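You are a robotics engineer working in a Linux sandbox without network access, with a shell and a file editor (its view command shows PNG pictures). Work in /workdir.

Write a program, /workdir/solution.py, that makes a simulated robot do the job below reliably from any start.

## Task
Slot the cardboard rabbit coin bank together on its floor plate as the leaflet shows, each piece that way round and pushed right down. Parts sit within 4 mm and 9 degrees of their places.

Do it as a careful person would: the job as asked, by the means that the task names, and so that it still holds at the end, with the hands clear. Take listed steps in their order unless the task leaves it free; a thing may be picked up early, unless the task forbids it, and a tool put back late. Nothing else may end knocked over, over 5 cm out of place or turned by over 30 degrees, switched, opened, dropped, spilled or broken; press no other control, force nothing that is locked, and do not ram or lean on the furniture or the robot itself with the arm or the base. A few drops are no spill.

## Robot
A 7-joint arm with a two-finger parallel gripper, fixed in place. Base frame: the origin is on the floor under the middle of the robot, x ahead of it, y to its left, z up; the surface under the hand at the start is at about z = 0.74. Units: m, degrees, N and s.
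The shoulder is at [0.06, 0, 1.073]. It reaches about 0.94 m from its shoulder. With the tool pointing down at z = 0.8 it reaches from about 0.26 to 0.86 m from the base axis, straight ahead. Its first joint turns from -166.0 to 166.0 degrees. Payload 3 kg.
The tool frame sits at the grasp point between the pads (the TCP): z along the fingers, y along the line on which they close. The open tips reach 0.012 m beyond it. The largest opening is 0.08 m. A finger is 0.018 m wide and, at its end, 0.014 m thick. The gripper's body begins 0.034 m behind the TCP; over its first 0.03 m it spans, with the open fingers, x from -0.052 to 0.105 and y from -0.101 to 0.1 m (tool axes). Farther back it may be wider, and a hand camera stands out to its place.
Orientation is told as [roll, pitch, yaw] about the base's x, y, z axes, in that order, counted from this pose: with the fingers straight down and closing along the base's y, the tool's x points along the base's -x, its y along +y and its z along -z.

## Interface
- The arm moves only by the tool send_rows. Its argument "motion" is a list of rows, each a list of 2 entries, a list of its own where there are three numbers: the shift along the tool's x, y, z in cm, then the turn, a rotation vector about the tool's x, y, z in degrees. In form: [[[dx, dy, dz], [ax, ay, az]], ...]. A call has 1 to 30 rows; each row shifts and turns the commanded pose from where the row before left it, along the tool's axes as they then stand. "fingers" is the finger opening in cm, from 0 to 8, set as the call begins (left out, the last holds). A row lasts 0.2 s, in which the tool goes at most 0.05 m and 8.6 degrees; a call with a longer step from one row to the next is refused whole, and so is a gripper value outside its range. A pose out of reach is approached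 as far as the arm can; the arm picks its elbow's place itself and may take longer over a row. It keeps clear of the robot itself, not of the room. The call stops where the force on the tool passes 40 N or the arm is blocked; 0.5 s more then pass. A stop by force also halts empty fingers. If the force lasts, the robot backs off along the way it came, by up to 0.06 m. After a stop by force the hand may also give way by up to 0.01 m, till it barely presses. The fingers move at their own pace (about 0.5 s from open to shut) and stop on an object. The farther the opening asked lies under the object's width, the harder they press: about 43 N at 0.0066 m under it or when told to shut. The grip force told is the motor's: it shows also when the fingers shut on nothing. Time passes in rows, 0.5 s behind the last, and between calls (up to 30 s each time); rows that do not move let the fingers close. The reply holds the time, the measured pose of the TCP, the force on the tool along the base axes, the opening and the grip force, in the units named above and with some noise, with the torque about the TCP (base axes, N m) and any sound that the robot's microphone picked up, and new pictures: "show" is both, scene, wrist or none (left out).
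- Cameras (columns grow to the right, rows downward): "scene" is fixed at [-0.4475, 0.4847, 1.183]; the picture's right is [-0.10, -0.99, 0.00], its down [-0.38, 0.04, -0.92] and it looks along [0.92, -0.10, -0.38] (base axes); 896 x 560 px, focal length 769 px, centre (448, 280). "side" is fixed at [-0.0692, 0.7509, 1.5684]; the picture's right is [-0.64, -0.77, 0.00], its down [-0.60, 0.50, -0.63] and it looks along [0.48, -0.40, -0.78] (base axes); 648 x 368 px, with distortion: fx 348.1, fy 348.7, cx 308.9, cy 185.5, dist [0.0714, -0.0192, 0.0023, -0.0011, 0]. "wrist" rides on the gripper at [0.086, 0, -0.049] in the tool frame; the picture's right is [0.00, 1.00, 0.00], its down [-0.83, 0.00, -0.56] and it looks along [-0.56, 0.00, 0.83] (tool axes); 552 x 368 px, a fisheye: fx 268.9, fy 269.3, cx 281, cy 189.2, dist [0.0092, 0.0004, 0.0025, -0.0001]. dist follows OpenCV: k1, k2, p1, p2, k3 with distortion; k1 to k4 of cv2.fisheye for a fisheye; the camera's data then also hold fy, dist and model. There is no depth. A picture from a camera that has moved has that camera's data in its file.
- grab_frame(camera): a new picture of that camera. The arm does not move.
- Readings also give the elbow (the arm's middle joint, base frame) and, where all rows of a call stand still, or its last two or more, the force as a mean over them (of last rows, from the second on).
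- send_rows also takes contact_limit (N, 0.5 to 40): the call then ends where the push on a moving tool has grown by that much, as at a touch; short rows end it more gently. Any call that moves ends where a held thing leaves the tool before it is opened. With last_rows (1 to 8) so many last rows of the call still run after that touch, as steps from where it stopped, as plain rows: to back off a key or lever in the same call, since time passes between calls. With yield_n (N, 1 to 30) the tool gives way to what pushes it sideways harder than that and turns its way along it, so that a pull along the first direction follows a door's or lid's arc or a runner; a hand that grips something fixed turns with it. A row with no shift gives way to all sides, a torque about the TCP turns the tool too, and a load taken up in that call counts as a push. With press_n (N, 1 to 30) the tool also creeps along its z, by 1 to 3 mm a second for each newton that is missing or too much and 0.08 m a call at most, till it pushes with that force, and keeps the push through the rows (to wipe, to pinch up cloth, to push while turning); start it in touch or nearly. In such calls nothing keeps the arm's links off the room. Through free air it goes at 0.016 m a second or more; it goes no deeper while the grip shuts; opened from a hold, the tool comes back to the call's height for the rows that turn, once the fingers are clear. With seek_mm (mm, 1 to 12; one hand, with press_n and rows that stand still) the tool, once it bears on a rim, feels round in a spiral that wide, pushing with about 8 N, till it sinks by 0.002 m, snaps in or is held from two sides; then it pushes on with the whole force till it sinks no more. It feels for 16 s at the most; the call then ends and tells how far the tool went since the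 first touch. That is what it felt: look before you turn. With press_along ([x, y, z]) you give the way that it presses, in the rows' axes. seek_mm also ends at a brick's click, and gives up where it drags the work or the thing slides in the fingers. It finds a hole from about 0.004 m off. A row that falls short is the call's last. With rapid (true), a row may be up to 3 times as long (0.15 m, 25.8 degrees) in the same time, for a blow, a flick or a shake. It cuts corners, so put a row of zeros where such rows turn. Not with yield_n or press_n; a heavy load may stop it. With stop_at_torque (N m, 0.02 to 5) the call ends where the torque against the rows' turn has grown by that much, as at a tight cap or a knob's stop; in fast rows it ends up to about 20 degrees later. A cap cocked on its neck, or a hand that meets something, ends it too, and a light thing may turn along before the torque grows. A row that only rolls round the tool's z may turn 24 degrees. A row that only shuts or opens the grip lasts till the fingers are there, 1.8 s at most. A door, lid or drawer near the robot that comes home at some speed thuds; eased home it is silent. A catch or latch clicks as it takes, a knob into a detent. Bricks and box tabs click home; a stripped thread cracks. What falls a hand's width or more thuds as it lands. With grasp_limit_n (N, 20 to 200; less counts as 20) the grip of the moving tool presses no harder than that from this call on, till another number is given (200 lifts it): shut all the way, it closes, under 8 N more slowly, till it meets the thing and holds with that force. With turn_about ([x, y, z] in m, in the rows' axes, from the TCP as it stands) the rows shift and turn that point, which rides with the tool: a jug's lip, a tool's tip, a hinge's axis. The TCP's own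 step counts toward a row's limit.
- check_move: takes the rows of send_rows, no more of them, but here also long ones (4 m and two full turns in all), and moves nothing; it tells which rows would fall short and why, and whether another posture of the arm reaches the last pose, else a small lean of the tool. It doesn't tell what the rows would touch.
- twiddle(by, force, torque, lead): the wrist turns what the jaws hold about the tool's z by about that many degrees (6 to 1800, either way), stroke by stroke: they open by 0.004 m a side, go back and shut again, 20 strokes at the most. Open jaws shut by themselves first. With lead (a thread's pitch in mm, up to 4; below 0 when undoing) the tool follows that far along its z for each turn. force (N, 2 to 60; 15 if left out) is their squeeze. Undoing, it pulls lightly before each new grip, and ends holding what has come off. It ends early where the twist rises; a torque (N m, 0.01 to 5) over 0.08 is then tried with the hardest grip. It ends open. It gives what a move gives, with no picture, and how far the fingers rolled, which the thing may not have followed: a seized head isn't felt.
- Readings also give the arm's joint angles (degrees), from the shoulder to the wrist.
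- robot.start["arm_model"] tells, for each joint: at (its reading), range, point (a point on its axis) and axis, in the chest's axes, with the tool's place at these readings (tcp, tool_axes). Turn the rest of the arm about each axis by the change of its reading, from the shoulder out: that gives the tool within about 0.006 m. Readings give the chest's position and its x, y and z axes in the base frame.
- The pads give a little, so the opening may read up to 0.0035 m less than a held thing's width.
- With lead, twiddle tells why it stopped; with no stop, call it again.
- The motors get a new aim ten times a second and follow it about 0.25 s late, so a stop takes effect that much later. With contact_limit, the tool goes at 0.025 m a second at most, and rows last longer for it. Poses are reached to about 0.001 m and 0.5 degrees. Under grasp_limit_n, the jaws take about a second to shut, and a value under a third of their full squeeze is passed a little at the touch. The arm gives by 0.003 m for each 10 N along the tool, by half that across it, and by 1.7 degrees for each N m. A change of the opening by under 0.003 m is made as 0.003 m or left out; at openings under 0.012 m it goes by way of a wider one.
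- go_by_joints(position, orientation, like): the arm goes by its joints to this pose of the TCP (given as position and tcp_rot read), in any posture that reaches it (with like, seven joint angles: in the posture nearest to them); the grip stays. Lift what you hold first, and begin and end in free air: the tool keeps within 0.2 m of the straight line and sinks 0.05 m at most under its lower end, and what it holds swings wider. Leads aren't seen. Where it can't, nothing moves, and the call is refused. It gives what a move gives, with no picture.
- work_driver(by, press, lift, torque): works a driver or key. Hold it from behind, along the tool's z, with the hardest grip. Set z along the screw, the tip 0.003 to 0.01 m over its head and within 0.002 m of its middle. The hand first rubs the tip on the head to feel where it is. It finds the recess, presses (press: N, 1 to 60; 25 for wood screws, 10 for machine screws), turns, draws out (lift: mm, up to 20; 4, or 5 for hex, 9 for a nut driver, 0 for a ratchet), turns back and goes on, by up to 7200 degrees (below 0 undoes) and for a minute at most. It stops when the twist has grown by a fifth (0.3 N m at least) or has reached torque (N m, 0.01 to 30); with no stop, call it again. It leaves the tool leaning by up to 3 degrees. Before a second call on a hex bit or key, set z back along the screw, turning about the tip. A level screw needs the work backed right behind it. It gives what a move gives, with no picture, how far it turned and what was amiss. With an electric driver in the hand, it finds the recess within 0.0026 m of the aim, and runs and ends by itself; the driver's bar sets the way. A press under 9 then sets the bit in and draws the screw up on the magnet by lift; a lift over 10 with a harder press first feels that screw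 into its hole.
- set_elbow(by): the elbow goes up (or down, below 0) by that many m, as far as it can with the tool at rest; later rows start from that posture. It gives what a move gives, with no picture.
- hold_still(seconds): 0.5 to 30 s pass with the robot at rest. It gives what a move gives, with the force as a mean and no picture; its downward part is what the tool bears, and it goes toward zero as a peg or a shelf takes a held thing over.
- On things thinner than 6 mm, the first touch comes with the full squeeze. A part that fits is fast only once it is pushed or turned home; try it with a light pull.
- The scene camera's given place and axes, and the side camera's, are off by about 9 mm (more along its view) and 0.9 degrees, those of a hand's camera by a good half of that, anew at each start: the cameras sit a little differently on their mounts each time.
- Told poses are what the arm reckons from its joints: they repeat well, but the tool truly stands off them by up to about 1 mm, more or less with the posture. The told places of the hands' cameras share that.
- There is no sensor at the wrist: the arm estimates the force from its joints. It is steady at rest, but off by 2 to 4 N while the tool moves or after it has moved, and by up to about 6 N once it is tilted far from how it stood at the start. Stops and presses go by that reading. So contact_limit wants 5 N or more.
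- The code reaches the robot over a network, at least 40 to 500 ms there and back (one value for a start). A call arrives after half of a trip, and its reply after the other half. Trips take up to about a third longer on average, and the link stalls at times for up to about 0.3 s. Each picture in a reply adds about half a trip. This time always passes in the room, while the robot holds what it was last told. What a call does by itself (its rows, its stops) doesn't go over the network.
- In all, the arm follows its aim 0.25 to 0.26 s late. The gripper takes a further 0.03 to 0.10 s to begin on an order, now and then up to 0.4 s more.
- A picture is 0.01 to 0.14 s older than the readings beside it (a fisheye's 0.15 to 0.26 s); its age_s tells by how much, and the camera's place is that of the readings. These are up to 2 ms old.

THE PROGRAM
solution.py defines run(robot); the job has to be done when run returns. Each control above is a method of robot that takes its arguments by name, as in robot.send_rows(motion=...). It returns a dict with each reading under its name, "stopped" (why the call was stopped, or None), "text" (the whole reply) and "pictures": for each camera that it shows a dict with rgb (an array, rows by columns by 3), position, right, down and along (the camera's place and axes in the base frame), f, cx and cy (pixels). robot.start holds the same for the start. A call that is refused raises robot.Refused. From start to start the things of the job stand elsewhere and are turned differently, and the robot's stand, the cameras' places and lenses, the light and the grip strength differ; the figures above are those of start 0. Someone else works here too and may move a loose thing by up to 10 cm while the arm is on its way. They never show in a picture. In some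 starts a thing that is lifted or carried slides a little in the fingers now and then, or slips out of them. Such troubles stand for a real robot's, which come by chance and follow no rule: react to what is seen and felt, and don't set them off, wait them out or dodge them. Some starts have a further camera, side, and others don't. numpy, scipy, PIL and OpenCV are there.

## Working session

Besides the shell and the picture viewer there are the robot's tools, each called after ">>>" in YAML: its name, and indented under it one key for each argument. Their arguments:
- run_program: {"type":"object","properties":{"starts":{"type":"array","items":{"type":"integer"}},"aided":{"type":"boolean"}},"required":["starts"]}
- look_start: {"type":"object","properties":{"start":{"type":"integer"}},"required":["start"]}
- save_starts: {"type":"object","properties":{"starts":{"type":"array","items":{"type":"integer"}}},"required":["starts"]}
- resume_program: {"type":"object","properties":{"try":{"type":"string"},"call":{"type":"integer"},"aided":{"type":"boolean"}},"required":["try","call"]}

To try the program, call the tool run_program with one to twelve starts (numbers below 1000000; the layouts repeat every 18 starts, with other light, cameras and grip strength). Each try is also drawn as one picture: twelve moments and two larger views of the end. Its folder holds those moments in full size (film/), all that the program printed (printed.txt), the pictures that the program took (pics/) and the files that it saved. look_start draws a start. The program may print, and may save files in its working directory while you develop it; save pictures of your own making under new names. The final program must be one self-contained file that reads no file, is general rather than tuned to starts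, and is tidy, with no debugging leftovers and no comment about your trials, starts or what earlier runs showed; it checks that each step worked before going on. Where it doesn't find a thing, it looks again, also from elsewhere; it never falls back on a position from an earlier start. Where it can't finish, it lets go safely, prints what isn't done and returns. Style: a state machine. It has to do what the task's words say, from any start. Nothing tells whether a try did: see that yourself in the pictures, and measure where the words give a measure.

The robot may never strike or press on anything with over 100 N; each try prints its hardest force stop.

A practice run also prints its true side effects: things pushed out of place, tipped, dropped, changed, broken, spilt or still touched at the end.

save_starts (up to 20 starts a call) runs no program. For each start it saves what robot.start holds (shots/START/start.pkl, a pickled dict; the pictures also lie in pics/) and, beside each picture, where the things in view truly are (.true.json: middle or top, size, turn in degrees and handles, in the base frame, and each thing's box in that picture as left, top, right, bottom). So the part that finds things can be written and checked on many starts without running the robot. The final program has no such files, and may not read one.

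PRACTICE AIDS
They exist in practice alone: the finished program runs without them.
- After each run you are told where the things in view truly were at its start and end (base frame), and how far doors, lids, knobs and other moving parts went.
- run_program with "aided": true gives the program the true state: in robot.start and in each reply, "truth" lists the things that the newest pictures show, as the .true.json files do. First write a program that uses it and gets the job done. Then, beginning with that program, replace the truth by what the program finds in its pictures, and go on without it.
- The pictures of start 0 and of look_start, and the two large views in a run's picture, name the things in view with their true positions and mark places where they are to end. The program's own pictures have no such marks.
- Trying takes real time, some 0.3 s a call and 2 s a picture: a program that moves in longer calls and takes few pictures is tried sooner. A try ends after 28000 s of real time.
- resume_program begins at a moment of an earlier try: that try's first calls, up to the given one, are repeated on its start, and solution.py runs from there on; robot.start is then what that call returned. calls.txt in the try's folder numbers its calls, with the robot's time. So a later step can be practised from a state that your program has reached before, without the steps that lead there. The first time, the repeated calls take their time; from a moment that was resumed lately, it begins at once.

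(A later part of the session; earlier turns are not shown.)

```bash
cd /workdir && cat src/c_view.py src/d_arm.py src/e_fit.py
```

```text
# ---------------------------------------------------------------- pictures

def sample(image, pixels):
    """Values of an image at any array of pixel positions; 0 outside it."""
    flat = pixels.reshape(-1, 2).astype(np.float32)
    padded = np.resize(flat, (len(flat) // 1024 + 1, 1024, 2))
    values = cv2.remap(image, padded, None, cv2.INTER_LINEAR)
    return values.reshape((-1,) + image.shape[2:])[:len(flat)].reshape(pixels.shape[:-1] + image.shape[2:])


def warmth(rgb):
    """High on card, print and wood, low on the green board and the blue table."""
    return np.log((rgb[..., 0] + 6) / (rgb[..., 2] + 6))


class View:
    """A picture. `told` is its camera in the base frame as the robot tells it,
    `pose` the camera in the board frame as far as that is known."""

    def __init__(self, picture, tool, opening, cast=None):
        self.focal = np.array([picture["f"], picture.get("fy", picture["f"])])
        self.centre = np.array([picture["cx"], picture["cy"]])
        self.fisheye = picture["dist"] if picture.get("model") == "fisheye" else None
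        self.told = shift(*1000 * np.array(picture["position"]))
        axes = np.array([picture["right"], picture["down"], picture["along"]]).T
        self.told[:3, :3] = Rotation.from_matrix(axes).as_matrix()
        self.pose = None
        rgb = picture["rgb"].astype(np.float32) + 4
        self.size = np.array(rgb.shape[1::-1])
        self.fingers = np.zeros(rgb.shape[:2], np.float32)
        for corners in box_corners(finger_boxes(opening) + [-2, 2]):
            pixels = self.project(apply(tool, corners), self.told)
            cv2.fillConvexPoly(self.fingers, cv2.convexHull(np.int32(pixels)), 1)
        self.cast = self.finger_colour(rgb) if cast is None else cast
        glare = rgb[..., 0] > 250
        rgb /= self.cast
        rgb[glare, 0] = np.maximum(rgb[glare, 0], 1.12 * rgb[glare, 2])
        self.rgb = cv2.GaussianBlur(rgb, (0, 0), 0.6)
        self.grey = np.log(self.rgb).mean(2)
        red, green, blue = cv2.split(np.log(cv2.GaussianBlur(rgb, (0, 0), 1.2)))
        self.green = ((green - red > 0.13) & (green - blue > -0.09)).astype(np.float32)
        self.board_warmth = np.median(warmth(self.rgb)[self.green > 0]) + 0.1 if self.green.any() else 0.0

    def finger_colour(self, rgb):
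        """The hue that the light and the camera give to the grey fingers."""
        colours = cv2.GaussianBlur(rgb, (0, 0), 1.2)[cv2.erode(self.fingers, np.ones((15, 15))) > 0]
        colours = colours[colours.sum(1) >= np.median(colours.sum(1))]
        return np.median(colours / colours[:, 1:2], axis=0)

    def behind_fingers(self, pixels):
        return sample(self.fingers, pixels) > 0

    def project(self, points, pose=None):
        local = apply(inv(self.pose if pose is None else pose), points)
        xy, depth = local[..., :2], local[..., 2:]
        if self.fisheye is None:
            return self.centre + self.focal * xy / np.maximum(depth, 1)
        angle = np.arctan2(norm(xy, axis=-1, keepdims=True), depth)
        bent = angle * np.polyval(np.r_[self.fisheye[::-1], 1], angle ** 2)
        return self.centre + self.focal * unit(xy) * bent

    def shows(self, pixels, margin=6):
        inside = ((pixels > margin) & (pixels < self.size - 1 - margin)).all(-1)
        if self.fisheye is None:
            return inside
        return inside & (norm(pixels - self.centre, axis=-1) < 1.03 * self.focal[0])

    def against_board(self, points):
        """Whether points have the board behind them, or the table next to its ends and far edge."""
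        eye = self.pose[:3, 3]
        ground = eye[:2] + (points[..., :2] - eye[:2]) * eye[2] / np.maximum(eye[2] - points[..., 2:], 1)
        return ((ground > (BOARD_X[0] - 40, BOARD_Y[0])) & (ground < (BOARD_X[1] + 40, BOARD_Y[1] + 90))).all(-1)

    def cover(self, bodies):
        """Where the picture shows these bodies, with a small margin."""
        mask = np.zeros_like(self.green)
        for slab, pose in bodies:
            for y in np.linspace(-slab.half, slab.half, int(slab.half) + 1):
                pixels = self.project(apply(pose, slab.rim + (0, y, 0)))
                if self.shows(pixels).any():
                    cv2.fillPoly(mask, [np.int32(pixels.round())], 1)
        return cv2.dilate(mask, np.ones((5, 5)))

    def flatten(self, image, xs, ys, z=0.0):
        """An image laid onto a level plane of the board frame, and where it was in view."""
        pixels = self.project(np.stack(np.broadcast_arrays(xs[None], ys[:, None], z), -1))
        return sample(image, pixels), self.shows(pixels)


# ---------------------------------------------------------------- the board

GRID = 20
BOARD_X, BOARD_Y = (-410, 410), (-205, 115)


def grid_samples():
    xs = np.arange(BOARD_X[0] + 10, BOARD_X[1], GRID)
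    ys = np.arange(BOARD_Y[0] + 10, BOARD_Y[1], GRID)
    rows = [(x, y + d, 0, 0, 1, 0) for x in xs for y in ys[:-1] for d in (6, 14)]
    rows += [(x + d, y, 0, 1, 0, 0) for x in xs[:-1] for y in ys for d in (6, 14)]
    return np.hsplit(np.array(rows, float), 2)


GRID_POINTS, GRID_ALONG = grid_samples()


def peak(profiles, offsets):
    """Place and height of each profile's highest peak; no height at a profile's end."""
    top = profiles.argmax(1)
    inner = np.clip(top, 1, len(offsets) - 2)
    low, mid, high = (profiles[np.arange(len(top)), inner + k] for k in (-1, 0, 1))
    part = 0.5 * (low - high) / np.minimum(low - 2 * mid + high, -1e-6)
    return offsets[inner] + np.clip(part, -1, 1) * (offsets[1] - offsets[0]), mid * (top == inner)


def find_grid_lines(view, reach):
    """Grid points on bare board, the pixels where their lines are seen, and the lines' normals."""
    pixels = view.project(GRID_POINTS)
    along = view.project(GRID_POINTS + GRID_ALONG) - pixels
    normal = unit(along[:, ::-1] * (-1, 1))
    across = abs(((view.project(GRID_POINTS + GRID_ALONG[:, [1, 0, 2]]) - pixels) * normal).sum(1))
    keep = view.shows(pixels) & (across * GRID > 8) & (norm(along, axis=1) * GRID > 6)
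    keep &= sample(cv2.erode(view.green, np.ones((7, 7))), pixels) > 0.9
    pixels, along, normal = pixels[keep], along[keep], normal[keep]
    offsets = np.arange(-reach - 2.5, reach + 2.51, 0.5)
    across = pixels[:, None] + normal[:, None] * offsets[:, None]
    profiles = np.mean([sample(view.grey, across + k * along[:, None]) for k in range(-3, 4)], 0)
    ridge = profiles[:, 5:-5] - (profiles[:, :-10] + profiles[:, 10:]) / 2
    offset, height = peak(ridge, offsets[5:-5])
    seen = height > 0.03
    return GRID_POINTS[keep][seen], (pixels + normal * offset[:, None])[seen], normal[seen], keep.sum()


def fit_grid(view, reaches=(6, 4, 2, 2)):
    """Sets view.pose by the board's grid; tells whether the grid bears that out."""
    start = view.pose
    for reach in reaches:
        points, pixels, normals, tried = find_grid_lines(view, reach)
        if len(points) < 40:
            return False

        def misfit(six):
            return ((view.project(points, start @ twist(six)) - pixels) * normals).sum(1)

        six = solve(misfit, untwist(inv(start) @ view.pose), (20, 20, 20, 3, 3, 3), reach / 5)
        view.pose = start @ twist(six)
    good = (abs(misfit(six)) < 0.5).sum()
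    view.note = (int(good), int(tried), round(float(np.median(abs(misfit(six)))), 2))  #DBG
    return good >= max(40, 0.6 * tried)


def grid_frame(view):
    """Some frame that lies on the board's grid, from the grid's two waves in the flattened picture."""
    steps = np.arange(-512, 512, 2.0)
    xs, ys = view.pose[0, 3] + steps, view.pose[1, 3] + steps
    ridge = view.grey - cv2.GaussianBlur(view.grey, (0, 0), 2.5)
    bare, shown = view.flatten(cv2.erode(view.green, np.ones((9, 9))), xs, ys)
    weight = bare * shown / (1 + (steps[None] ** 2 + steps[:, None] ** 2) / 250 ** 2) ** 2
    if weight.sum() < 300:
        return None
    lines = view.flatten(ridge, xs, ys)[0] * weight
    power = np.fft.fftshift(abs(np.fft.fft2(lines, (2048, 2048)))).astype(np.float32)
    angle, rate = np.meshgrid(np.radians(np.arange(0, 90, 0.25)), np.linspace(0.9, 1.1, 41) / GRID)
    waves = [rate[..., None] * np.stack([np.cos(angle + a), np.sin(angle + a)], -1) for a in (0, np.pi / 2)]
    best = np.prod([sample(power, 1024 + 4096 * wave) for wave in waves], 0).argmax()
    places = np.stack(np.meshgrid(xs, ys), -1)
    origin = (places * weight[..., None]).sum((0, 1)) / weight.sum()
    for wave in (wave.reshape(-1, 2)[best] for wave in waves):
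        phase = np.angle((lines * np.exp(2j * np.pi * (places - origin) @ wave)).sum())
        origin = origin + phase / (2 * np.pi) * wave / (wave @ wave)
    return shift(*origin) @ turn(z=np.degrees(angle.flat[best])) @ shift(y=-GRID_POINTS[-1, 1] % GRID - GRID)


def find_board(view):
    """Sets view.pose from a level guess of any place and heading; tells whether one pose alone fits."""
    frame = grid_frame(view)
    if frame is None:
        return False
    view.pose = inv(frame) @ view.pose
    if not fit_grid(view, (5, 4, 3, 2, 2)):
        return False
    x, y = np.meshgrid(np.arange(-500, 500, 5) + 2.5, np.arange(-295, 205, 5) + 2.5)
    plate = PLATE.covers(np.stack([x, 0 * x, y], -1) * 1.03)
    board = (abs(x) < BOARD_X[1]) & (y > BOARD_Y[0]) & (y < BOARD_Y[1])
    evidence = [(0, view.green, np.where(board, 1, -4)), (0, 1 - view.green, -0.3 * board),
                (PLATE_TOP, view.green, -9 * plate), (PLATE_TOP, 1 - view.green, 1.3 * plate)]
    xs, ys = np.arange(-1000, 1000, 5) + 2.5, np.arange(-795, 705, 5) + 2.5
    cells = np.arange(-25, 26) * GRID
    on_line = shift(y=GRID_POINTS[-1, 1])
    found, options = view.pose, []
    for quarter in range(4):
        view.pose = on_line @ turn(z=90 * quarter) @ inv(on_line) @ found
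        if (view.told @ inv(view.pose))[:2, 1] @ view.told[:2, 3] < 0:
            continue
        score = sum(cv2.matchTemplate(np.multiply(*view.flatten(image, xs, ys, z)), np.float32(weights), cv2.TM_CCORR)
                    for z, image, weights in evidence)[::4, ::4]
        for index in np.argsort(-score, axis=None)[:2]:
            row, column = np.unravel_index(index, score.shape)
            options.append((score[row, column], shift(-cells[column], -cells[row]) @ view.pose))
    options.sort(key=lambda option: -option[0])
    view.pose = options[0][1]
    view.margin = options[0][0] - options[1][0]  #DBG
    return fit_grid(view, (3, 2, 2)) and options[0][0] - options[1][0] > 120


# ---------------------------------------------------------------- the arm

FINGERS_DOWN = turn(y=180)
STILL = [[0, 0, 0], [0, 0, 0]]


HAND = [((-21, 21), (-102, 102), (-72, -34)), ((-31, 31), (-104, 104), (-112, -72)), ((-54, -20), (-25, 25), (-92, -46)),
        ((70, 112), (-18, 18), (-96, -49)), ((20, 80), (-10, 10), (-112, -72)), ((-48, 48), (-48, 48), (-260, -105))]
FINGER = [((-9, 9), (0, 14), (-8, 12)), ((-10, 10), (5, 20), (-16, -8)), ((-11, 11), (8, 27), (-34, -16))]


def finger_boxes(opening):
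    """Boxes round the fingers, along the tool's axes."""
    finger = np.array(FINGER) + np.array([[0], [opening / 2], [0]])
    return np.vstack([finger, np.sort(finger * [[1], [-1], [1]])])


def box_corners(boxes):
    return np.array([list(product(*box)) for box in boxes])


def clearance(tool, opening, points):
    """How far the hand stays from the points; below 0 where one lies inside it."""
    boxes = np.vstack([HAND, finger_boxes(opening)])
    local = apply(inv(tool), points[norm(points - tool[:3, 3], axis=1) < 270])
    out = abs(local[:, None] - boxes.mean(2)) - np.ptp(boxes, axis=2) / 2
    return np.min(norm(np.maximum(out, 0), axis=2) + np.minimum(out.max(2), 0), initial=50)


class Arm:
    """Moves the tool to poses in the base frame."""

    def __init__(self, robot):
        self.robot = robot
        self.reading = robot.start
        self.aim = self.pose
        model = robot.start["arm_model"]
        chest = shift(*1000 * np.array(robot.start["chest position"]))
        chest[:3, :3] = np.transpose(robot.start["chest axes"])
        self.rest = np.array(model["at"])
        self.limits = np.array(model["range"])
        self.points = apply(chest, 1000 * np.array(model["point"]))
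        self.axes = unit(np.array(model["axis"]) @ chest[:3, :3].T)
        self.rest_pose = self.pose

    @property
    def pose(self):
        pose = shift(*1000 * np.array(self.reading["position"]))
        pose[:3, :3] = Rotation.from_euler("xyz", self.reading["tcp_rot"], degrees=True).as_matrix()
        return pose @ FINGERS_DOWN

    @property
    def opening(self):
        return 1000 * self.reading["gripper_width"]

    def forward(self, joints):
        pose = np.eye(4)
        for point, axis, angle in zip(self.points, self.axes, joints - self.rest):
            pose = pose @ shift(*point) @ turn(*angle * axis) @ shift(*-point)
        return pose @ self.rest_pose

    def split(self, pose):
        """A pose's yaw, on the branch that the last joint can reach, and the tilt that is left."""
        x, y, z, w = Rotation.from_matrix((pose @ FINGERS_DOWN)[:3, :3]).as_quat()
        middle = self.bearing(pose) - self.limits[6].mean()
        yaw = (2 * np.degrees(np.arctan2(z, w)) - middle + 180) % 360 - 180 + middle
        return yaw, untwist(turn(z=-yaw) @ pose @ FINGERS_DOWN)[3:]

    def bearing(self, pose):
        x, y, _ = pose[:3, 3] - self.points[1]
        return np.degrees(np.arctan2(y, x))

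    def posture(self, pose):
        """Joint angles for a pose with the elbow up, and how far they stay from limits and full stretch."""
        bearing = self.bearing(pose)
        easy = np.array([bearing, 20, 0, 100, 0, 60, bearing - self.split(pose)[0]])

        def misfit(change):
            return untwist(inv(pose) @ self.forward(easy + change)) * (1, 1, 1, 5, 5, 5)

        change = np.zeros(7)
        for spread in (0.1, 0.3, 1, 3):
            change = solve(misfit, change, spread * np.array([3, 3, 1, 3, 3, 3, 3]), rounds=3)
        joints = easy + change
        room = min((joints - self.limits[:, 0]).min(), (self.limits[:, 1] - joints).min(), joints[3] - 42)
        return joints, room if norm(misfit(change)) < 2 else -90

    def row_to(self, pose):
        """The row that leads the aim to a pose, rounded as the robot takes it."""
        six = untwist(inv(self.aim) @ pose)
        step, swing = (six[:3] / 10).round(2), six[3:].round(2)
        self.aim = self.aim @ shift(*10 * step) @ turn(*swing)
        return [step.tolist(), swing.tolist()]

    def rows_to(self, goal, step):
        origin = self.aim
        (yaw0, tilt0), (yaw1, tilt1) = self.split(origin), self.split(goal)
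        way = goal[:3, 3] - origin[:3, 3]
        swing = np.hypot(yaw1 - yaw0, norm(tilt1 - tilt0))
        count = int(np.ceil(max(norm(way) / step, swing / 7.5) - 0.02))
        return [self.row_to(shift(*origin[:3, 3] + part * way) @ turn(z=yaw0 + part * (yaw1 - yaw0))
                            @ turn(*tilt0 + part * (tilt1 - tilt0)) @ FINGERS_DOWN)
                for part in np.arange(1, count + 1) / max(count, 1)]

    def move(self, *legs, show="none", **options):
        """Goes straight from pose to pose, each leg given as (pose, mm a row); tells why it ended early, if it did."""
        rows = [row for goal, step in legs for row in self.rows_to(goal, step)]
        if show != "none":
            rows += [STILL] * 3
        calls = [rows[first:first + 30] for first in range(0, len(rows), 30)] or [[STILL]]
        for call in calls:
            self.reading = self.robot.send_rows(motion=call, show=show if call is calls[-1] else "none", **options)
            why = self.reading["stopped"] or ("out of reach" in self.reading["text"] and "out of reach")
            if why:
                self.aim = self.pose
                return why
        if show != "none":
            self.aim = self.pose
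        return None

    def unwind(self):
        """Brings the elbow back up where it has wandered; needs free air round the hand."""
        joints = self.posture(self.aim)[0]
        orientation = Rotation.from_matrix((self.aim @ FINGERS_DOWN)[:3, :3]).as_euler("xyz", degrees=True)
        with suppress(self.robot.Refused):
            self.reading = self.robot.go_by_joints(position=(self.aim[:3, 3] / 1000).tolist(),
                                                   orientation=orientation.tolist(), like=joints.tolist())


# ---------------------------------------------------------------- outlines in pictures

CLEAR_EDGE = 0.04
NARROW, WIDE = (4, 3, 2, 1.5), (6, 4, 3, 2, 1.5)
STANDING = (2, 0.3, 0.15, 0.3, 1, 0.3)
ROUGHLY_STANDING = (3, 2, 0.15, 0.3, 1, 0.3)
LYING = (2, 0.15, 2, 0.3, 3, 0.3)
SEATED = (0.3, 0.3, 0.3, 1, 1, 3)
FREE = (2, 2, 2, 3, 3, 3)


def hidden(points, eye, bodies):
    """Which points are hidden from the eye by bodies, given as (slab, pose)."""
    out = np.zeros(len(points), bool)
    for slab, pose in bodies:
        origin, rays = apply(inv(pose), eye), (points - eye) @ pose[:3, :3]
        climb = np.where(abs(rays[:, 1]) < 1e-6, 1e-6, rays[:, 1])
        enters, leaves = np.clip((np.array([[-slab.half], [slab.half]]) - origin[1]) / climb, 0, 1)
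        for part in (enters, (enters + leaves) / 2, leaves):
            out |= (enters != leaves) & slab.covers(origin + rays * part[:, None])
    return out


def silhouette(view, kind, pose, others):
    """The points of a piece's outline that a view shows against what lies behind:
    in the piece's frame, as pixels, and the pixels' tangents and outward normals."""
    eye = apply(inv(pose), view.pose[:3, 3])
    wall_shown = ((eye - kind.rim) * kind.outward).sum(1) > 0
    rows = []
    for side in (-1, 1):
        edge = wall_shown != (side * eye[1] > CARD / 2)
        points = kind.rim[edge] + (0, side * CARD / 2, 0)
        rows.append(np.stack([points, points + kind.along[edge], points + 0.7 * (kind.outward[edge] + (0, side, 0))]))
    points, ahead, beside = np.concatenate(rows, 1)
    placed = apply(pose, points)
    pixels = view.project(placed)
    tangent = view.project(apply(pose, ahead)) - pixels
    normal = unit(tangent[:, ::-1] * (-1, 1))
    normal *= np.sign(((view.project(apply(pose, beside)) - pixels) * normal).sum(1))[:, None]
    keep = view.shows(pixels) & ~view.behind_fingers(pixels)
    keep &= norm(tangent, axis=1) * norm(placed - view.pose[:3, 3], axis=1) > 0.3 * view.focal[0]
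    keep &= ~hidden(apply(pose, beside), view.pose[:3, 3], [(kind, pose), *others])
    return points[keep], pixels[keep], tangent[keep], normal[keep]


def find_edges(view, pixels, tangent, normal, reach):
    """How far along each normal the clearest edge lies, and how clear it is."""
    offsets = np.arange(-reach - 1.5, reach + 1.51, 0.5)
    across = pixels[:, None] + normal[:, None] * offsets[:, None]
    colours = np.mean([sample(view.rgb, across + k * tangent[:, None]) for k in range(-2, 3)], 0)
    inner, outer = colours[:, :-4], colours[:, 4:]
    contrast = norm(outer - inner, axis=2) / (norm(colours, axis=2).mean(1, keepdims=True) + 10)
    cooling = np.minimum(warmth(inner), view.board_warmth + 0.45) - warmth(outer)
    return peak(np.sqrt(contrast * np.maximum(cooling, 0) + 0.05 * contrast ** 2), offsets[2:-2])


def fit_outline(views, kind, guess, spread, others, reaches=NARROW):
    """The pose near the guess at which a piece's outline lies on edges in the
    views, and the share of the outline that then does."""
    six = np.zeros(6)
    for reach in reaches:
        found, tried = [], 0
        for view in views:
            points, pixels, tangent, normal = silhouette(view, kind, guess @ twist(six), others)
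            if len(points):
                offset, clear = find_edges(view, pixels, tangent, normal, reach)
                seen = clear > CLEAR_EDGE
                found.append((view, points[seen], (pixels + normal * offset[:, None])[seen], normal[seen]))
                tried += len(points)
        if tried < 12:
            return guess, 0.0

        def misfit(six):
            pose = guess @ twist(six)
            return np.concatenate([((view.project(apply(pose, points)) - pixels) * normal).sum(1)
                                   for view, points, pixels, normal in found])

        six = solve(misfit, six, spread, reach / 3, rounds=3)
    return guess @ twist(six), (abs(misfit(six)) < 0.8).sum() / tried
```

```bash
cd /workdir && cat src/f_find.py src/f_grips.py src/x_dev.py src/x_drop.py dev.py lg.sh ed.py
```

```text
# ---------------------------------------------------------------- finding pieces

CELL = 2.0


class Space:
    """What views tell of a box of the board frame. A cell is -0.5 where one of them sees the
    board or table through it, 0 where they see known bodies, 1 where they all see something else.
    Views in which a cell stands against the room can only tell that it is empty."""

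    def __init__(self, views, known, low, high):
        self.low = np.array(low, float)
        self.xs, self.ys, self.zs = (np.arange(a, b, CELL) for a, b in zip(low, high))
        images = [np.dstack([np.clip((warmth(view.rgb) - view.board_warmth) / 0.25, 0, 1),
                             1 - view.cover(known), view.fingers]) for view in views]
        self.cells = np.stack([self.layer(views, images, y) for y in self.ys], 1)

    def layer(self, views, images, y):
        points = np.stack(np.broadcast_arrays(self.xs[:, None], y, self.zs), -1)
        solid, novel, count = 1, 0, 0
        for view, image in zip(views, images):
            pixels = view.project(points)
            warm, unknown, fingers = np.moveaxis(sample(image, pixels), -1, 0)
            shown = view.shows(pixels) & (fingers == 0) & (norm(points - view.pose[:3, 3], axis=-1) < 480)
            solid = np.minimum(solid, np.where(shown, warm, 1))
            shown &= view.against_board(points)
            novel, count = novel + shown * unknown, count + shown
        return np.float32(solid * (count >= 2) * (novel / np.maximum(count, 1) + 0.5) - 0.5)

    def at(self, points):
        return ndimage.map_coordinates(self.cells, np.moveaxis((points - self.low) / CELL, -1, 0), order=1, cval=-0.5)

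    def match(self, kind, poses):
        """Near 1 for poses at which a piece is filled, with nothing new just outside its outline."""
        inside, ring = (np.einsum("nij,pj->npi", poses[:, :3, :3], points) + poses[:, None, :3, 3]
                        for points in (kind.inside, kind.ring))
        return self.at(inside).mean(1) - np.maximum(self.at(ring), 0).mean(1)


def stencils(inside):
    """The weights of Space.match for a shape's picture: on its inside and on a ring round it."""
    ring = ndimage.binary_dilation(inside, iterations=3) & ~inside
    return np.stack([inside / inside.sum(), ring / -ring.sum()])


def standing_places(space, kind):
    """Likely poses of a piece that stands in a holder along the board, with their scores."""
    above = space.zs > 11
    cells = space.cells[..., above]
    cells = cells - 0.25 * (np.roll(cells, 5, 1) + np.roll(cells, -5, 1) + 1)
    waves = np.fft.rfft([cells, np.maximum(cells, 0)], axis=1)
    window = np.stack(np.broadcast_arrays(np.fft.ifftshift(space.xs - space.xs[len(space.xs) // 2])[:, None],
                                          0, space.zs[above]), -1)
    found = []
    for yaw, pitch in product((0,) if kind.mirrored else (0, 180), (-15, 0, 15)):
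        pose = turn(z=yaw) @ turn(y=pitch)
        pose = shift(z=HOLDER_FLOOR - apply(pose, kind.rim)[:, 2].min()) @ pose
        weights = np.fft.rfft(stencils(kind.covers(apply(inv(pose), window))), axis=1).conj()
        score = np.fft.irfft(np.einsum("skyz,skz->ky", waves, weights), len(space.xs), axis=0)
        for i, j in np.argwhere((score == ndimage.maximum_filter(score, 11)) & (score > 0)):
            found.append((score[i, j], shift(space.xs[i], space.ys[j]) @ pose))
    return sorted(found, key=lambda item: -item[0])


def planes_through(space, count=3):
    """For each of the largest new lumps and each way that a card may face, the fullest plane."""
    lumps = ndimage.gaussian_filter(np.maximum(space.cells, 0) ** 2, 6)
    cells = np.argwhere(space.cells > 0.2)
    points, weights = space.low + CELL * cells, space.cells[tuple(cells.T)]
    for _ in range(count):
        if len(points) < 30:
            return
        centre = points[lumps[tuple(cells.T)].argmax()]
        near = norm(points - centre, axis=1) < 75
        for tilt in range(0, 91, 10):
            for yaw in np.linspace(0, 360, 1 + round(35 * np.sin(np.radians(tilt))), endpoint=False):
                plane = shift(*centre) @ turn(z=yaw) @ turn(x=tilt) @ FLAT
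                layers = np.int32((points[near] - centre) @ plane[:3, 1] / CELL + 40.5)
                fullest = np.convolve(np.bincount(layers, weights[near], 81), (1, 2, 1), "same").argmax()
                yield plane @ shift(y=CELL * (fullest - 40))
        cells, points, weights = cells[~near], points[~near], weights[~near]


def climb(space, kind, pose):
    """The best matching pose near a guess, and its score."""
    chance = np.random.default_rng(0)
    for size in np.geomspace(4, 0.6, 10):
        steps = np.tile(np.eye(4), (40, 1, 1))
        steps[1:, :3, :3] = Rotation.from_rotvec(chance.normal(0, size, (39, 3)), degrees=True).as_matrix()
        steps[1:, :3, 3] = chance.normal(0, size / 2, (39, 3))
        poses = pose @ shift(*kind.centre) @ steps @ shift(*-kind.centre)
        scores = space.match(kind, poses)
        pose = poses[scores.argmax()]
    return scores.max(), pose


def loose_places(space, kind):
    """Likely poses of a piece that may lie or lean in any way, with their scores."""
    steps = np.fft.ifftshift(np.arange(-48, 48) * 2.5)
    window = np.stack(np.broadcast_arrays(steps[:, None], 0, steps), -1)
    spins = [turn(y=spin) @ turn(z=flip) @ shift(*-kind.centre)
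             for spin in range(0, 360, 12) for flip in ((0,) if kind.mirrored else (0, 180))]
    weights = np.fft.rfft2([stencils(kind.covers(apply(inv(spin), window))) for spin in spins]).conj()
    found = []
    for plane in planes_through(space):
        cells = space.at(apply(plane, window))
        score = np.fft.irfft2((np.fft.rfft2([cells, np.maximum(cells, 0)]) * weights).sum(1))
        for spin in np.argsort(-score.max((1, 2)))[:3]:
            i, j = np.unravel_index(score[spin].argmax(), cells.shape)
            found.append((score[spin, i, j], plane @ shift(*window[i, j]) @ spins[spin]))
    found = [climb(space, kind, pose) for _, pose in distinct(kind, found, 40, 8)]
    return distinct(kind, found, 12, 4)


def apart(kind, a, b):
    """How far a piece's outline lies from itself between two poses."""
    return norm(apply(a, kind.rim) - apply(b, kind.rim), axis=1).max()


def distinct(kind, found, count, spacing):
    """The best of scored poses that lie well apart."""
    kept = []
    for score, pose in sorted(found, key=lambda item: -item[0]):
        if len(kept) < count and all(apart(kind, pose, other) > spacing for _, other in kept):
            kept.append((score, pose))
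    return kept


def find_kit(views, pieces, known):
    """Sets the poses of pieces that stand in holders, the surest first; gives the holders."""
    space = Space(views, known, (-420, BOARD_Y[0], 10), (420, BOARD_Y[1], 120))
    fits, holders = [], []
    for kind in dict.fromkeys(piece.kind for piece in pieces):
        for score, pose in standing_places(space, kind)[:5]:
            pose, share = fit_outline(views, kind, pose, ROUGHLY_STANDING, known + [holder(kind, pose)], WIDE)
            fits.append((score + share, kind, pose))
    find_kit.fits = fits  #DBG
    for rating, kind, pose in sorted(fits, key=lambda fit: -fit[0]):
        piece = next((piece for piece in pieces if piece.kind is kind and piece.pose is None), None)
        taken = cloud(known + holders)[::3, :2]
        if piece and rating > 0.75 and norm(apply(pose, kind.rim[::6])[:, None, :2] - taken, axis=2).min() > 10:
            piece.pose = pose
            holders.append(holder(kind, pose))
    return holders


def levelled(kind, pose):
    """The pose laid flat on the board, the plate or a holder, if it is nearly so; else None."""
    centre, normal = apply(pose, kind.centre), pose[:3, 1] * np.sign(pose[2, 1])
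    level = min((0, PLATE_TOP, kind.holder), key=lambda level: abs(level + 3 - centre[2]))
    if normal[2] < np.cos(np.radians(4)) or abs(level + 3 - centre[2]) > 2.5:
        return None
    righted = turn(*np.degrees(np.cross(normal, (0, 0, 1)))) @ shift(*-centre) @ pose
    return shift(*centre[:2], level + CARD / 2) @ righted


def supported(kind, pose, known):
    """Whether a piece at a pose can rest on the board, a holder or a known body."""
    skin = apply(pose, kind.skin)
    return -8 < skin[:, 2].min() < 12 or KDTree(cloud(known)).query(skin)[0].min() < 5


def find_loose(views, kind, known, low, high, hints=(), least=0.7):
    """The pose of a piece that lies, leans or stands anyhow within a box, or None."""
    space, fits = Space(views, known, low, high), []
    for pose in [pose for _, pose in loose_places(space, kind)] + list(hints):
        pose, share = fit_outline(views, kind, pose, FREE, known, WIDE)
        flat = levelled(kind, pose)
        if flat is not None:
            pose = fit_outline(views, kind, flat, LYING, known)[0]
        if share > 0.25 and overlap(kind, pose, known) < 0.15 and supported(kind, pose, known):
            fits.append((share + space.match(kind, pose[None])[0], pose))
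            fits[-1] = (Rated(fits[-1][0], share), pose)  #DBG
    find_loose.fits = distinct(kind, fits, 4, 4)  #DBG
    rating, pose = max(fits, key=lambda fit: fit[0], default=(0, None))
    return pose if rating > least else None
class Rated(float):  #DBG
    def __new__(c, v, share): o = float.__new__(c, v); o.share = share; return o  #DBG


# ---------------------------------------------------------------- gripping a piece that is not in its holder

MOST_TILT, MOST_SLANT = 68, 33
PAD = np.array(list(product(range(-8, 9, 4), [0], range(-6, 11, 4))))


def upright(heading):
    return turn(z=heading) @ turn(x=180)


def tilt(tool):
    return np.degrees(np.arccos(np.clip(-tool[2, 2], -1, 1)))


def wide(grip):
    """The opening with which the fingers come to a grip."""
    return min(grip.span + 11.5, 80)


def lowest(tool, opening):
    """The height of the hand's lowest point."""
    return apply(tool, box_corners(np.vstack([HAND, finger_boxes(opening)])))[..., 2].min()


def face_grips(kind):
    """Grips across the card from all round its outline, each with a measure of its flaws."""
    for lean in range(-180, 180, 10):
        rim = apply(turn(y=-lean), kind.rim)
        for x, depth in product(np.arange(rim[:, 0].min() + 6, rim[:, 0].max() - 5, 9), (2, 12, 22)):
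            spot = apply(turn(y=lean), (x, 0, rim[abs(rim[:, 0] - x) < 9, 2].max() - depth))
            for heading in (0, 180):
                grip = by_faces(spot[0], spot[2], lean, heading)
                covered = kind.covers(apply(grip.pose, PAD)).mean()
                if covered > 0.4:
                    yield grip, 20 * (1 - covered) + 0.1 * norm(spot - kind.centre)


def pinches(kind, width):
    """Where pads so wide can pinch a piece's outline: the place between them, the span, and the
    angle of friction that it takes to keep the piece from sliding or turning out."""
    for spin in range(0, 180, 3):
        x, _, z = apply(turn(y=-spin), np.vstack([kind.rim, np.insert(kind.corners, 1, 0, axis=1)])).T
        levels = np.arange(z.min() + 1, z.max() - 1, 1.5)
        met = abs(z - levels[:, None]) < max(width / 2, 2)
        left, right = np.where(met, x, np.inf).min(1), np.where(met, x, -np.inf).max(1)
        spans = right - left
        for i in range(2, len(levels) - 2, 2):
            contacts = [z[met[i] & (abs(x - side[i]) < 0.3)] for side in (left, right)]
            skew = max(contacts[0].min() - contacts[1].max(), contacts[1].min() - contacts[0].max(), 0) / spans[i]
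            slope = max(left[i - 2:i + 3].max() - left[i], right[i] - right[i - 2:i + 3].min()) / 3
            slant = np.degrees(np.arctan(skew) + np.arctan(slope))
            if 8 < spans[i] < 77 and slant < MOST_SLANT:
                yield turn(y=spin) @ shift(left[i] + spans[i] / 2, 0, levels[i]), spans[i], slant


def edge_grips(kind):
    """Pinches with the fingertips so deep under the card's middle, each with a measure of its flaws."""
    for lean, (depth, shallow) in product((-50, -25, 0, 25), ((1.3, 15), (6, 0))):
        slope = np.tan(np.radians(abs(lean)))
        ahead, behind = ((depth + 1) * slope, (depth + 1) / slope) if lean else (9, 9)
        tip = shift(np.sign(lean) * (behind - ahead) / 2, 0, -depth) @ turn(y=lean) @ upright(0)
        rated = [(shallow + slant ** 2 / 6 + 0.3 * norm(between[:3, 3] - kind.centre) + 3 * max(span - 70, 0), between, span)
                 for between, span, slant in pinches(kind, ahead + behind)]
        kept = []
        for flaw, between, span in sorted(rated, key=lambda pinch: pinch[0]):
            if all(np.hypot(*gap(between, other)) > 9 for other in kept):
                kept.append(between)
                for side, heading in product((0, 180), (-90, 90)):
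                    pose = between @ turn(z=side) @ inv(FLAT) @ turn(z=heading) @ tip @ shift(-9 * np.sign(lean), 0, -12)
                    yield Grip(pose, span), 15 + flaw


def stances(kind):
    """The poses in which a piece can lie or stand on the board, over the origin."""
    for side in (0, 180):
        yield shift(z=CARD / 2) @ turn(y=side) @ FLAT @ shift(*-kind.centre)
    hull = cv2.approxPolyDP(np.float32(kind.corners[ConvexHull(kind.corners).vertices]), 0.8, True)[:, 0]
    for a, b in zip(hull, np.roll(hull, -1, 0)):
        if kind is not BACK and 3 < (kind.centre[::2] - a) @ unit(b - a) < norm(b - a) - 3:
            pose = turn(y=np.degrees(np.arctan2(*(b - a)[::-1]))) @ shift(*-kind.centre)
            yield shift(z=-apply(pose, kind.rim)[:, 2].min()) @ pose


class Regrips:
    """The ways from stance to stance that lead to a piece's usual grip. For each stance,
    `effort` tells what is still to do from it and `onward` with which grip that begins."""

    def __init__(self, kind):
        rated = [(grip, flaw) for grip, flaw in (*face_grips(kind), *edge_grips(kind))
                 if clearance(grip.pose, wide(grip), kind.skin[::2]) > 1]
        self.grips, self.stances = [grip for grip, _ in rated], list(stances(kind))
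        self.flaws = np.array([flaw for _, flaw in rated])
        usual = np.array([self.taking(stance, kind.grips) for stance in self.stances])
        self.effort, self.onward = usual.min(1), [kind.grips[best] for best in usual.argmin(1)]
        taking = [self.taking(stance, self.grips) + self.flaws + 60 for stance in self.stances]
        self.leavings = np.array([self.leaving(stance, self.grips) for stance in self.stances])
        for _, index in product(range(4), range(len(self.stances))):
            efforts = taking[index] + (self.leavings + self.effort[:, None]).min(0)
            if efforts.min() < self.effort[index]:
                self.effort[index], self.onward[index] = efforts.min(), self.grips[efforts.argmin()]

    @staticmethod
    def leaving(stance, grips, most_short=20):
        """The effort of leaving a piece in a stance with each grip, where the hand may have to stop short."""
        tools = [stance @ grip.pose for grip in grips]
        tilts = np.array([tilt(tool) for tool in tools])
        short = np.array([max(0.3 - lowest(tool, wide(grip)), 0) if lean < MOST_TILT else np.inf
                          for tool, grip, lean in zip(tools, grips, tilts)])
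        return np.where(short <= most_short, 3 * short + 0.1 * tilts + np.maximum(tilts - 50, 0), np.inf)

    def taking(self, pose, grips):
        return self.leaving(pose, grips, 0)

    def distrust(self, grip):
        """Puts the grips that are like a failed one behind the others."""
        self.flaws += [50 * (abs(other.span - grip.span) < 1 and gap(other.pose, grip.pose)[0] < 25) for other in self.grips]

    def ways_down(self, efforts):
        """Pairs of the numbers of a grip and of a stance to leave the piece in, the easiest first."""
        efforts = efforts + self.effort[:, None]
        order = np.argsort(efforts, axis=None)[:np.isfinite(efforts).sum()]
        return zip(*np.unravel_index(order, efforts.shape)[::-1])

    def from_pose(self, pose):
        return self.ways_down(self.leavings + self.taking(pose, self.grips) + self.flaws)

    def from_grip(self, grip):
        return self.ways_down(np.array([self.leaving(stance, [grip]) for stance in self.stances]))


regrips = cache(Regrips)

import pickle,sys,time
np.set_printoptions(precision=1,suppress=True,linewidth=200)
class Spy:
    def __init__(s,robot,job): s.robot=robot; s.job=job; s.start=robot.start; s.Refused=robot.Refused
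    def go_by_joints(s,**o): s.job.say('   joints'); return s.robot.go_by_joints(**o)
    def send_rows(s,motion,**o):
        j=s.job; R=j.hook(motion,o) or s.robot.send_rows(motion=motion,**o)
        j.say('   call',len(motion),{k:v for k,v in o.items() if v!='none'},'t',R['time_s'],'F',R['wrist_force'],'w',R['gripper_width'],R['grasp_force'],'j',R['joint angles'],'STOP '+R['stopped'] if R['stopped'] else '',
              [l for l in R['text'].split('\n') if l.split(':')[0] not in ('time_s','position','tcp_rot','wrist_force','wrist_torque','gripper_width','grasp_force','joint angles','elbow',"joints allow a turn about the tool's z of",'chest position','chest axes','truth','mean force') and not l.startswith('stop')] or '')
        return R
class Dev(Job):
    def __init__(s,robot):
        s.tags=[]; s.lines=[]; s.state='start'; s.count={}; s.real=robot; s.file=open('log.pks','wb')
        super().__init__(Spy(robot,s))
    def hook(s,motion,o): return None
    def say(s,*a): s.lines.append(' '.join(str(x) for x in a)[:700])
    def enter(s,state):
        s.state=state.__name__; s.say('==',s.state,s.piece.name if s.piece else '')
        if s.state=='grasp': s.say('   grip span',round(s.grip.span,1),'tool',untwist(s.piece.pose@s.grip.pose@turn(x=180)),'aside',None if s.aside is None else untwist(s.aside))
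    def note(s,tag,a,b,q): s.say('  ',tag,untwist(inv(a)@b),round(float(q),2))
    def found(s,pose):
        for r,P in find_loose.fits: s.say('   found %.2f share %.2f'%(r,r.share),middle(s.piece.kind,P),'n',(100*P[:3,1]).round())
    def picture(s,*a,**o):
        v=super().picture(*a,**o); R=s.arm.reading
        i=s.pieces.index(s.piece)-1 if s.piece else -1; key='%d %s'%(i,s.state); n=s.count[key]=s.count.get(key,-1)+1
        s.sync()
        s.last=(dict(tag=key+str(n),cast=v.cast,pic=R['pictures']['wrist'],tool=s.arm.pose,opening=s.arm.opening,pose=v.pose,pred=v.pose,E=s.mount,truth=R.get('truth'),hold=s.hold,time=R['time_s'],poses=[p.pose for p in s.pieces],seated=[p.seated for p in s.pieces],
                     fixtures=[(k.corners,2*k.half,P) for k,P in s.fixtures]),v)
        s.say('   pic',key+str(n))
        return v
    last=None
    def sync(s):
        if s.last: s.last[0]['pose']=s.last[1].pose; pickle.dump(s.last[0],s.file); s.last=None
MAKE=Dev
def run(robot):
    x=MAKE(robot)
    try: x.run()
    finally:
        x.sync(); x.file.close(); open('log.txt','w').write('\n'.join(x.lines))
        print('drawn',round(x.drawn,1),'probes',sum(l.startswith('   lower') for l in x.lines)-sum(l.startswith('== insert') for l in x.lines),'t',x.arm.reading['time_s'])

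class Drop(Dev):
    """lets chosen pieces fall once during the carry"""
    def __init__(s,robot):
        super().__init__(robot); seed=int(abs(robot.start['position'][0]*1e4)+robot.start['pictures']['wrist']['rgb'].sum())
        s.rng=np.random.default_rng(seed); s.todo=set(s.rng.choice(range(1,17),DROPS,replace=False).tolist()); s.res=[]
    def hook(s,motion,o):
        if s.state!='carry' or s.pieces.index(s.piece) not in s.todo or len(motion)<12: return None
        s.todo.discard(s.pieces.index(s.piece)); n=int(s.rng.integers(5,len(motion)-3))
        s.real.send_rows(motion=motion[:n]); s.real.send_rows(motion=motion[n:n+3],fingers=min(s.grip.span+30,80)/10)
        R=dict(s.real.send_rows(motion=[STILL]*3,fingers=0)); R['stopped']='dropped %d/%d'%(n,len(motion)); return R
    def run(s):
        state=s.locate
        while state:
            s.enter(state)
            try: state=state()
            except Surprise as e:
                s.say('!!',e); s.res.append('%s:%s'%(s.piece.name if s.piece else '',str(e)[:14])); s.setbacks+=1
                state=s.recover if s.setbacks<=MOST_SETBACKS else s.leave
            if state==s.stand_aside: s.res.append('aside')
            if state==s.push_back and s.piece is not None and not s.piece.seated: s.res.append('GAVE UP'); break
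        print(' | '.join(s.res)); print('undone',[p.name for p in s.pieces if not p.seated][:1])
DROPS=4
MAKE=Drop
import pickle,glob,os
for f in sorted(glob.glob('/workdir/src/[a-r]_*.py')): exec(compile(open(f).read(),f,'exec'))
np.set_printoptions(precision=2,suppress=True,linewidth=200)
def load(run):
    if os.path.exists(f'/workdir/runs/{run}/log.pkl'): return {l['tag']:l for l in pickle.load(open(f'/workdir/runs/{run}/log.pkl','rb'))}
    f=open(f'/workdir/runs/{run}/log.pks','rb'); L={}
    try:
        while 1: l=pickle.load(f); L[l['tag']]=l
    except (EOFError,pickle.UnpicklingError): return L
def world(l,but=None): return [(Slab(c,t),P) for c,t,P in l['fixtures']]+[(p.kind,P) for i,(p,P) in enumerate(zip(leaflet(),l['poses'])) if P is not None and i-1!=but]
def mkview(l,opening=None):
    v=View(l['pic'],l['tool'],l.get('opening',opening),l.get('cast',np.float32([1.03,1,0.93]))); v.pose=l['pose']; v.raw=l['pic']['rgb']; return v
def draw(v,bodies,others=(),z=4,half=70,label='',centre=None):
    c=v.project(apply(bodies[0][1],bodies[0][0].rim.mean(0))) if centre is None else np.array(centre,float)
    M=np.array([[z,0,z*(half-c[0])],[0,z,z*(half-c[1])]]); im=cv2.warpAffine(v.raw,M,(2*half*z,)*2,flags=cv2.INTER_CUBIC)
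    im=(255*(im/255.)**0.7).astype(np.uint8)
    for kind,pose in bodies:
        p,px,t,n=silhouette(v,kind,pose,[o for o in others if o[1] is not pose])
        if not len(p): continue
        off,cl=find_edges(v,px,t,n,1.5)
        for q,o,k in zip(px,off,cl): cv2.circle(im,tuple(np.int32((q-c+half)*z*16)),20,(0,255,0) if k>CLEAR_EDGE and abs(o)<0.8 else (255,0,0),-1,cv2.LINE_AA,4)
    cv2.putText(im,label,(5,18),0,0.55,(255,255,0),1); return im
def sheet(ims,name,cols=4):
    ims=list(ims)
    while len(ims)%cols: ims.append(ims[0]*0)
    cv2.imwrite('/workdir/v/'+name,np.vstack([np.hstack(ims[i:i+cols]) for i in range(0,len(ims),cols)])[:,:,::-1])
SRC=[(-180,80,16),(-325,80,16),(185,80,16),(325,80,16),(165,-80,10),(-160,-80,16),(-160,-160,10),(-260,-160,10),(160,-160,10),(250,-160,10),(-290,-80,10),(-175,0,20),(-300,0,16),(290,-80,10),(185,0,16),(270,0,16)]
KIT=leaflet()[1:]
def rest(i):
    k=KIT[i].kind; u,v,h=SRC[i]
    if k is BACK: return shift(u,v,12)@turn(x=-90)
    if k is EAR: return shift(u-11.7,v,25)@turn(y=14.7)
    o=k.corners; return shift(u-(o[:,0].min()+o[:,0].max())/2,v,2-o[:,1].min())
def rect(v,kind,pose,S=5,xr=(-70,70),zr=(-20,26),label='',dots=True):
    eye=apply(inv(pose),v.pose[:3,3]); y=np.sign(eye[1])*2
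    xs=np.arange(*xr,1/S); zs=np.arange(zr[1],zr[0],-1/S)
    P=np.stack(np.broadcast_arrays(xs[None],y,zs[:,None]),-1)
    px=v.project(apply(pose,P)).astype(np.float32)
    im=cv2.remap(v.raw,px,None,cv2.INTER_CUBIC); im=(255*(im/255.)**0.7).astype(np.uint8)
    if dots:
        for x,_,z in kind.rim: cv2.circle(im,(int((x-xr[0])*S*16),int((zr[1]-z)*S*16)),16,(0,0,255),-1,cv2.LINE_AA,4)
    cv2.putText(im,label,(4,14),0,0.45,(255,255,0),1); return im

def holders(): return [holder(p.kind,rest(i)) for i,p in enumerate(KIT)]
grep -v "^   pic" runs/$1/log.txt | sed -n "/== carry $2/,\$p" | grep "!!\|found\|examine \[\|grip span\|lower\|stand_aside\|STOP\|grasp_limit\|verify \[" | awk '/found/{n++; if(n>1)next} !/found/{n=0} {print}' | sed 's/ j \[[^]]*\]//; s/; the commanded.*//' | cut -c1-200 | head -${3:-60}
def sub(f,*pairs):
    f='/workdir/src/'+f; s=open(f).read()
    for a,b in pairs:
        assert s.count(a)==1,(f,a,s.count(a)); s=s.replace(a,b)
    open(f,'w').write(s)
def between(f,a,b,new):
    f='/workdir/src/'+f; s=open(f).read(); assert s.count(a)==1,(f,a,s.count(a)); i=s.index(a); j=s.index(b,i) if b else len(s)
    open(f,'w').write(s[:i]+new+s[j:])
```

```bash
cd /workdir && for r in runs/01[0135]_* runs/016_* runs/023_*; do echo "$r: $(tr '\n' '|' < $r/printed.txt | cut -c1-260)"; done
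```

```text
runs/010_start10: inspect, carrot: not where it was|E [ 0.5  0.3 -0.7 -0.2 -0.2 -0.1] drawn 0.0 probes 0|
runs/010_start11: calibrate, board: the views disagree|survey, board: the board is not where it was|survey, board: the board is not where it was|E [0. 0. 0. 0. 0. 0.] drawn 0.0 probes 0|
runs/010_start12: E [  2.9  -0.3 -10.1   0.1  -0.4   0.2] drawn 0.0 probes 0|
runs/010_start13: insert, near flank: blocked|insert, near flank: blocked|insert, tail: blocked|inspect, tail: not where it was|E [-1.1  5.1 -9.1 -0.6 -0.6 -0.2] drawn 0.0 probes 37|
runs/010_start16: E [-1.2  0.   8.   0.2 -0.1  0.3] drawn 0.0 probes 0|
runs/010_start17: 
runs/010_start2: 
runs/010_start3: E [-1.9 -0.6  9.6  0.5 -0.1 -0.2] drawn 0.0 probes 0|
runs/010_start5: grasp, near foot: stopped in row 1: the force on the tool passed its limit at |inspect, carrot: not where it was|E [-1.   2.6  4.8 -0.7  0.2  0.3] drawn 41.0 probes 1|Traceback (most recent call last):|  File "solution.py", line 1074, in run|    try: state=sta
runs/010_start7: inspect, carrot: not where it was|E [-2.1  2.4 -3.4 -0.2 -0.3 -0.6] drawn 0.0 probes 0|
runs/010_start8: insert, rump: blocked|inspect, rump: not where it was|E [-2.4  1.7  0.  -0.2  0.2 -0.2] drawn 0.0 probes 12|
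runs/011_start13: inspect, carrot: not where it was|
runs/011_start20: grasp, near foot: stopped in row 1: the force on the tool passed its limit at |
runs/011_start23: push_back, board: stopped in row 14: the force on the tool passed its limit at|push_back, board: out of reach|recover, board: out of reach|E [ 1.3  4.7 -3.8 -0.5  0.4  0.2] drawn 41.6 probes 1|
runs/011_start25: carry, near flank: stopped in row 12: the held thing left the tool; the command|E [-2.   4.9  0.1 -0.4 -0.3  0.1] drawn 0.0 probes 0|
runs/011_start28: inspect, carrot: not where it was|E [ 1.6 -3.9 13.9  0.  -0.1 -0.1] drawn 0.0 probes 0|
runs/011_start29: carry, face: stopped in row 23: the held thing left the tool; the command|E [-1.6  9.9  5.6  0.   0.5 -0.1] drawn 41.4 probes 1|Traceback (most recent call last):|  File "solution.py", line 1082, in run|    try: state=state()|               ~~~~~^^|  File "sol
runs/011_start32: E [-3.3 -3.8 -1.8 -0.4  0.5 -0.5] drawn 0.0 probes 0|
runs/011_start35: push_back, board: stopped in row 10: the force on the tool passed its limit at|push_back, board: stopped in row 14: the force on the tool passed its limit at|E [ 4.3  2.  -0.1  0.3  0.2 -0.1] drawn 2.7 probes 0|
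runs/011_start37: E [ 4.4  4.7  3.6 -0.4 -0.1  0.1] drawn 0.0 probes 0|
runs/011_start42: insert, chest: blocked|put_back, chest: blocked|put_back, chest: blocked|E [-0.8  7.4  0.4  0.2  0.6  0.2] drawn 0.0 probes 18|
runs/011_start45: E [-3.9  0.  -1.7  0.2  0.1  0.2] drawn 0.0 probes 0|
runs/011_start8: 
runs/013_start100: The rabbit is put together.|drawn 0 probes 0 t 717.5|
runs/013_start101: verify, near flank: not seen in its place|carry, whiskers: stopped in row 7: the held thing left the tool; the commande|examine, whiskers: not where it seemed to be|examine, whiskers: not where it seemed to be|examine, whiskers: not where it seemed to be|exami
runs/013_start103: The rabbit is put together.|drawn 0 probes 1 t 657.9|
runs/013_start112: The rabbit is put together.|drawn 14.3 probes 0 t 706.5|
runs/015_start200: rump:dropped 9/24 | GAVE UP|undone ['back']|drawn 0.0 probes 0 t 703.0|
runs/015_start201: far flank:dropped 17/23 | chest:dropped 19/24 | GAVE UP|undone ['chest']|drawn 0.0 probes 0 t 508.8|
runs/015_start202: far flank:dropped 12/20 | GAVE UP|undone ['back']|drawn 43.6 probes 0 t 600.4|
runs/015_start203: far flank:dropped 8/20 | far flank:blocked | aside | GAVE UP|undone ['back']|drawn 42.6 probes 6 t 718.9|
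runs/015_start204: GAVE UP|undone ['back']|drawn 0.0 probes 1 t 542.7|
runs/015_start205: chest:dropped 6/24 | aside | chest:not in the fin | aside | aside | rump:dropped 8/24 | aside | GAVE UP|undone ['back']|drawn 0.0 probes 0 t 964.9|
runs/016_start206: back:dropped 20/30 | aside | near paw:dropped 9/20 | muzzle:dropped 5/14 | whiskers:dropped 7/25 | whiskers:not in the fin | whiskers:not in the fin | whiskers:not in the fin | whiskers:not in the fin | whiskers:not in the fin | whiskers:not in the fin | whisk
runs/016_start207: near paw:dropped 9/20 | muzzle:dropped 10/14 | face:dropped 10/24 | aside | aside | whiskers:dropped 19/25|undone []|drawn 0.0 probes 1 t 1108.2|
runs/016_start208: back:dropped 24/30 | aside | far paw:dropped 10/19 | aside | near paw:dropped 12/20 | aside | muzzle:dropped 7/14 | muzzle:not in the fin | muzzle:not in the fin | GAVE UP|undone ['muzzle']|drawn 0.0 probes 1 t 1331.4|
runs/016_start209: :out of reach | :out of reach | :out of reach | :out of reach | :out of reach | :out of reach | :out of reach | :out of reach | :out of reach|undone ['far flank']|drawn 0.0 probes 0 t 28.4|
runs/016_start210: far flank:dropped 19/23 | rump:dropped 17/25 | aside | rump:not in the fin | rump:not in the fin | rump:stopped in row | rump:not in the fin | rump:not in the fin | aside | rump:stopped in row | rump:not in the fin | rump:not in the fin|undone ['rump']|drawn 0
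runs/016_start211: near flank:dropped 13/18 | tail:dropped 7/18 | tail:not in the fin | tail:not in the fin | aside | tail:not in the fin | aside | tail:out of reach | tail:out of reach | tail:out of reach | tail:out of reach | tail:out of reach|undone ['tail']|drawn 0.0 probes 
runs/023_start400: The rabbit is put together.|drawn 1.1 probes 0 t 703.2|
runs/023_start401: The rabbit is put together.|drawn -1.5 probes 1 t 767.9|
runs/023_start402: The rabbit is put together.|drawn 0.0 probes 0 t 709.2|
runs/023_start403: The rabbit is put together.|drawn 0.0 probes 0 t 667.0|
runs/023_start404: The rabbit is put together.|drawn 0.0 probes 0 t 705.3|
runs/023_start405: The rabbit is put together.|drawn 0.0 probes 0 t 726.5|
runs/023_start406: verify, face: not seen in its place|carry, whiskers: stopped in row 17: the held thing left the tool; the command|plan, whiskers: no grip fits|plan, whiskers: no grip fits|plan, whiskers: no grip fits|plan, whiskers: no grip fits|plan, whiskers: no grip fits|p
runs/023_start407: verify, far paw: not seen in its place|plan, far paw: no grip fits|grasp, far paw: not in the fingers|grasp, far paw: not in the fingers|plan, far paw: no grip fits|plan, far paw: no grip fits|plan, far paw: no grip fits|plan, far paw: no grip fits|grasp, far 
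runs/023_start408: verify, whiskers: not seen in its place|Not done: whiskers, far ear, near ear|drawn 0.0 probes 10 t 966.4|
runs/023_start409: The rabbit is put together.|drawn 0.0 probes 5 t 792.0|
runs/023_start410: verify, near ear: not seen in its place|verify, near ear: not seen in its place|verify, near ear: not seen in its place|verify, near ear: not seen in its place|verify, near ear: not seen in its place|verify, near ear: not seen in its place|verify, near ear: no
runs/023_start411: The rabbit is put together.|drawn -1.6 probes 0 t 702.7|
```

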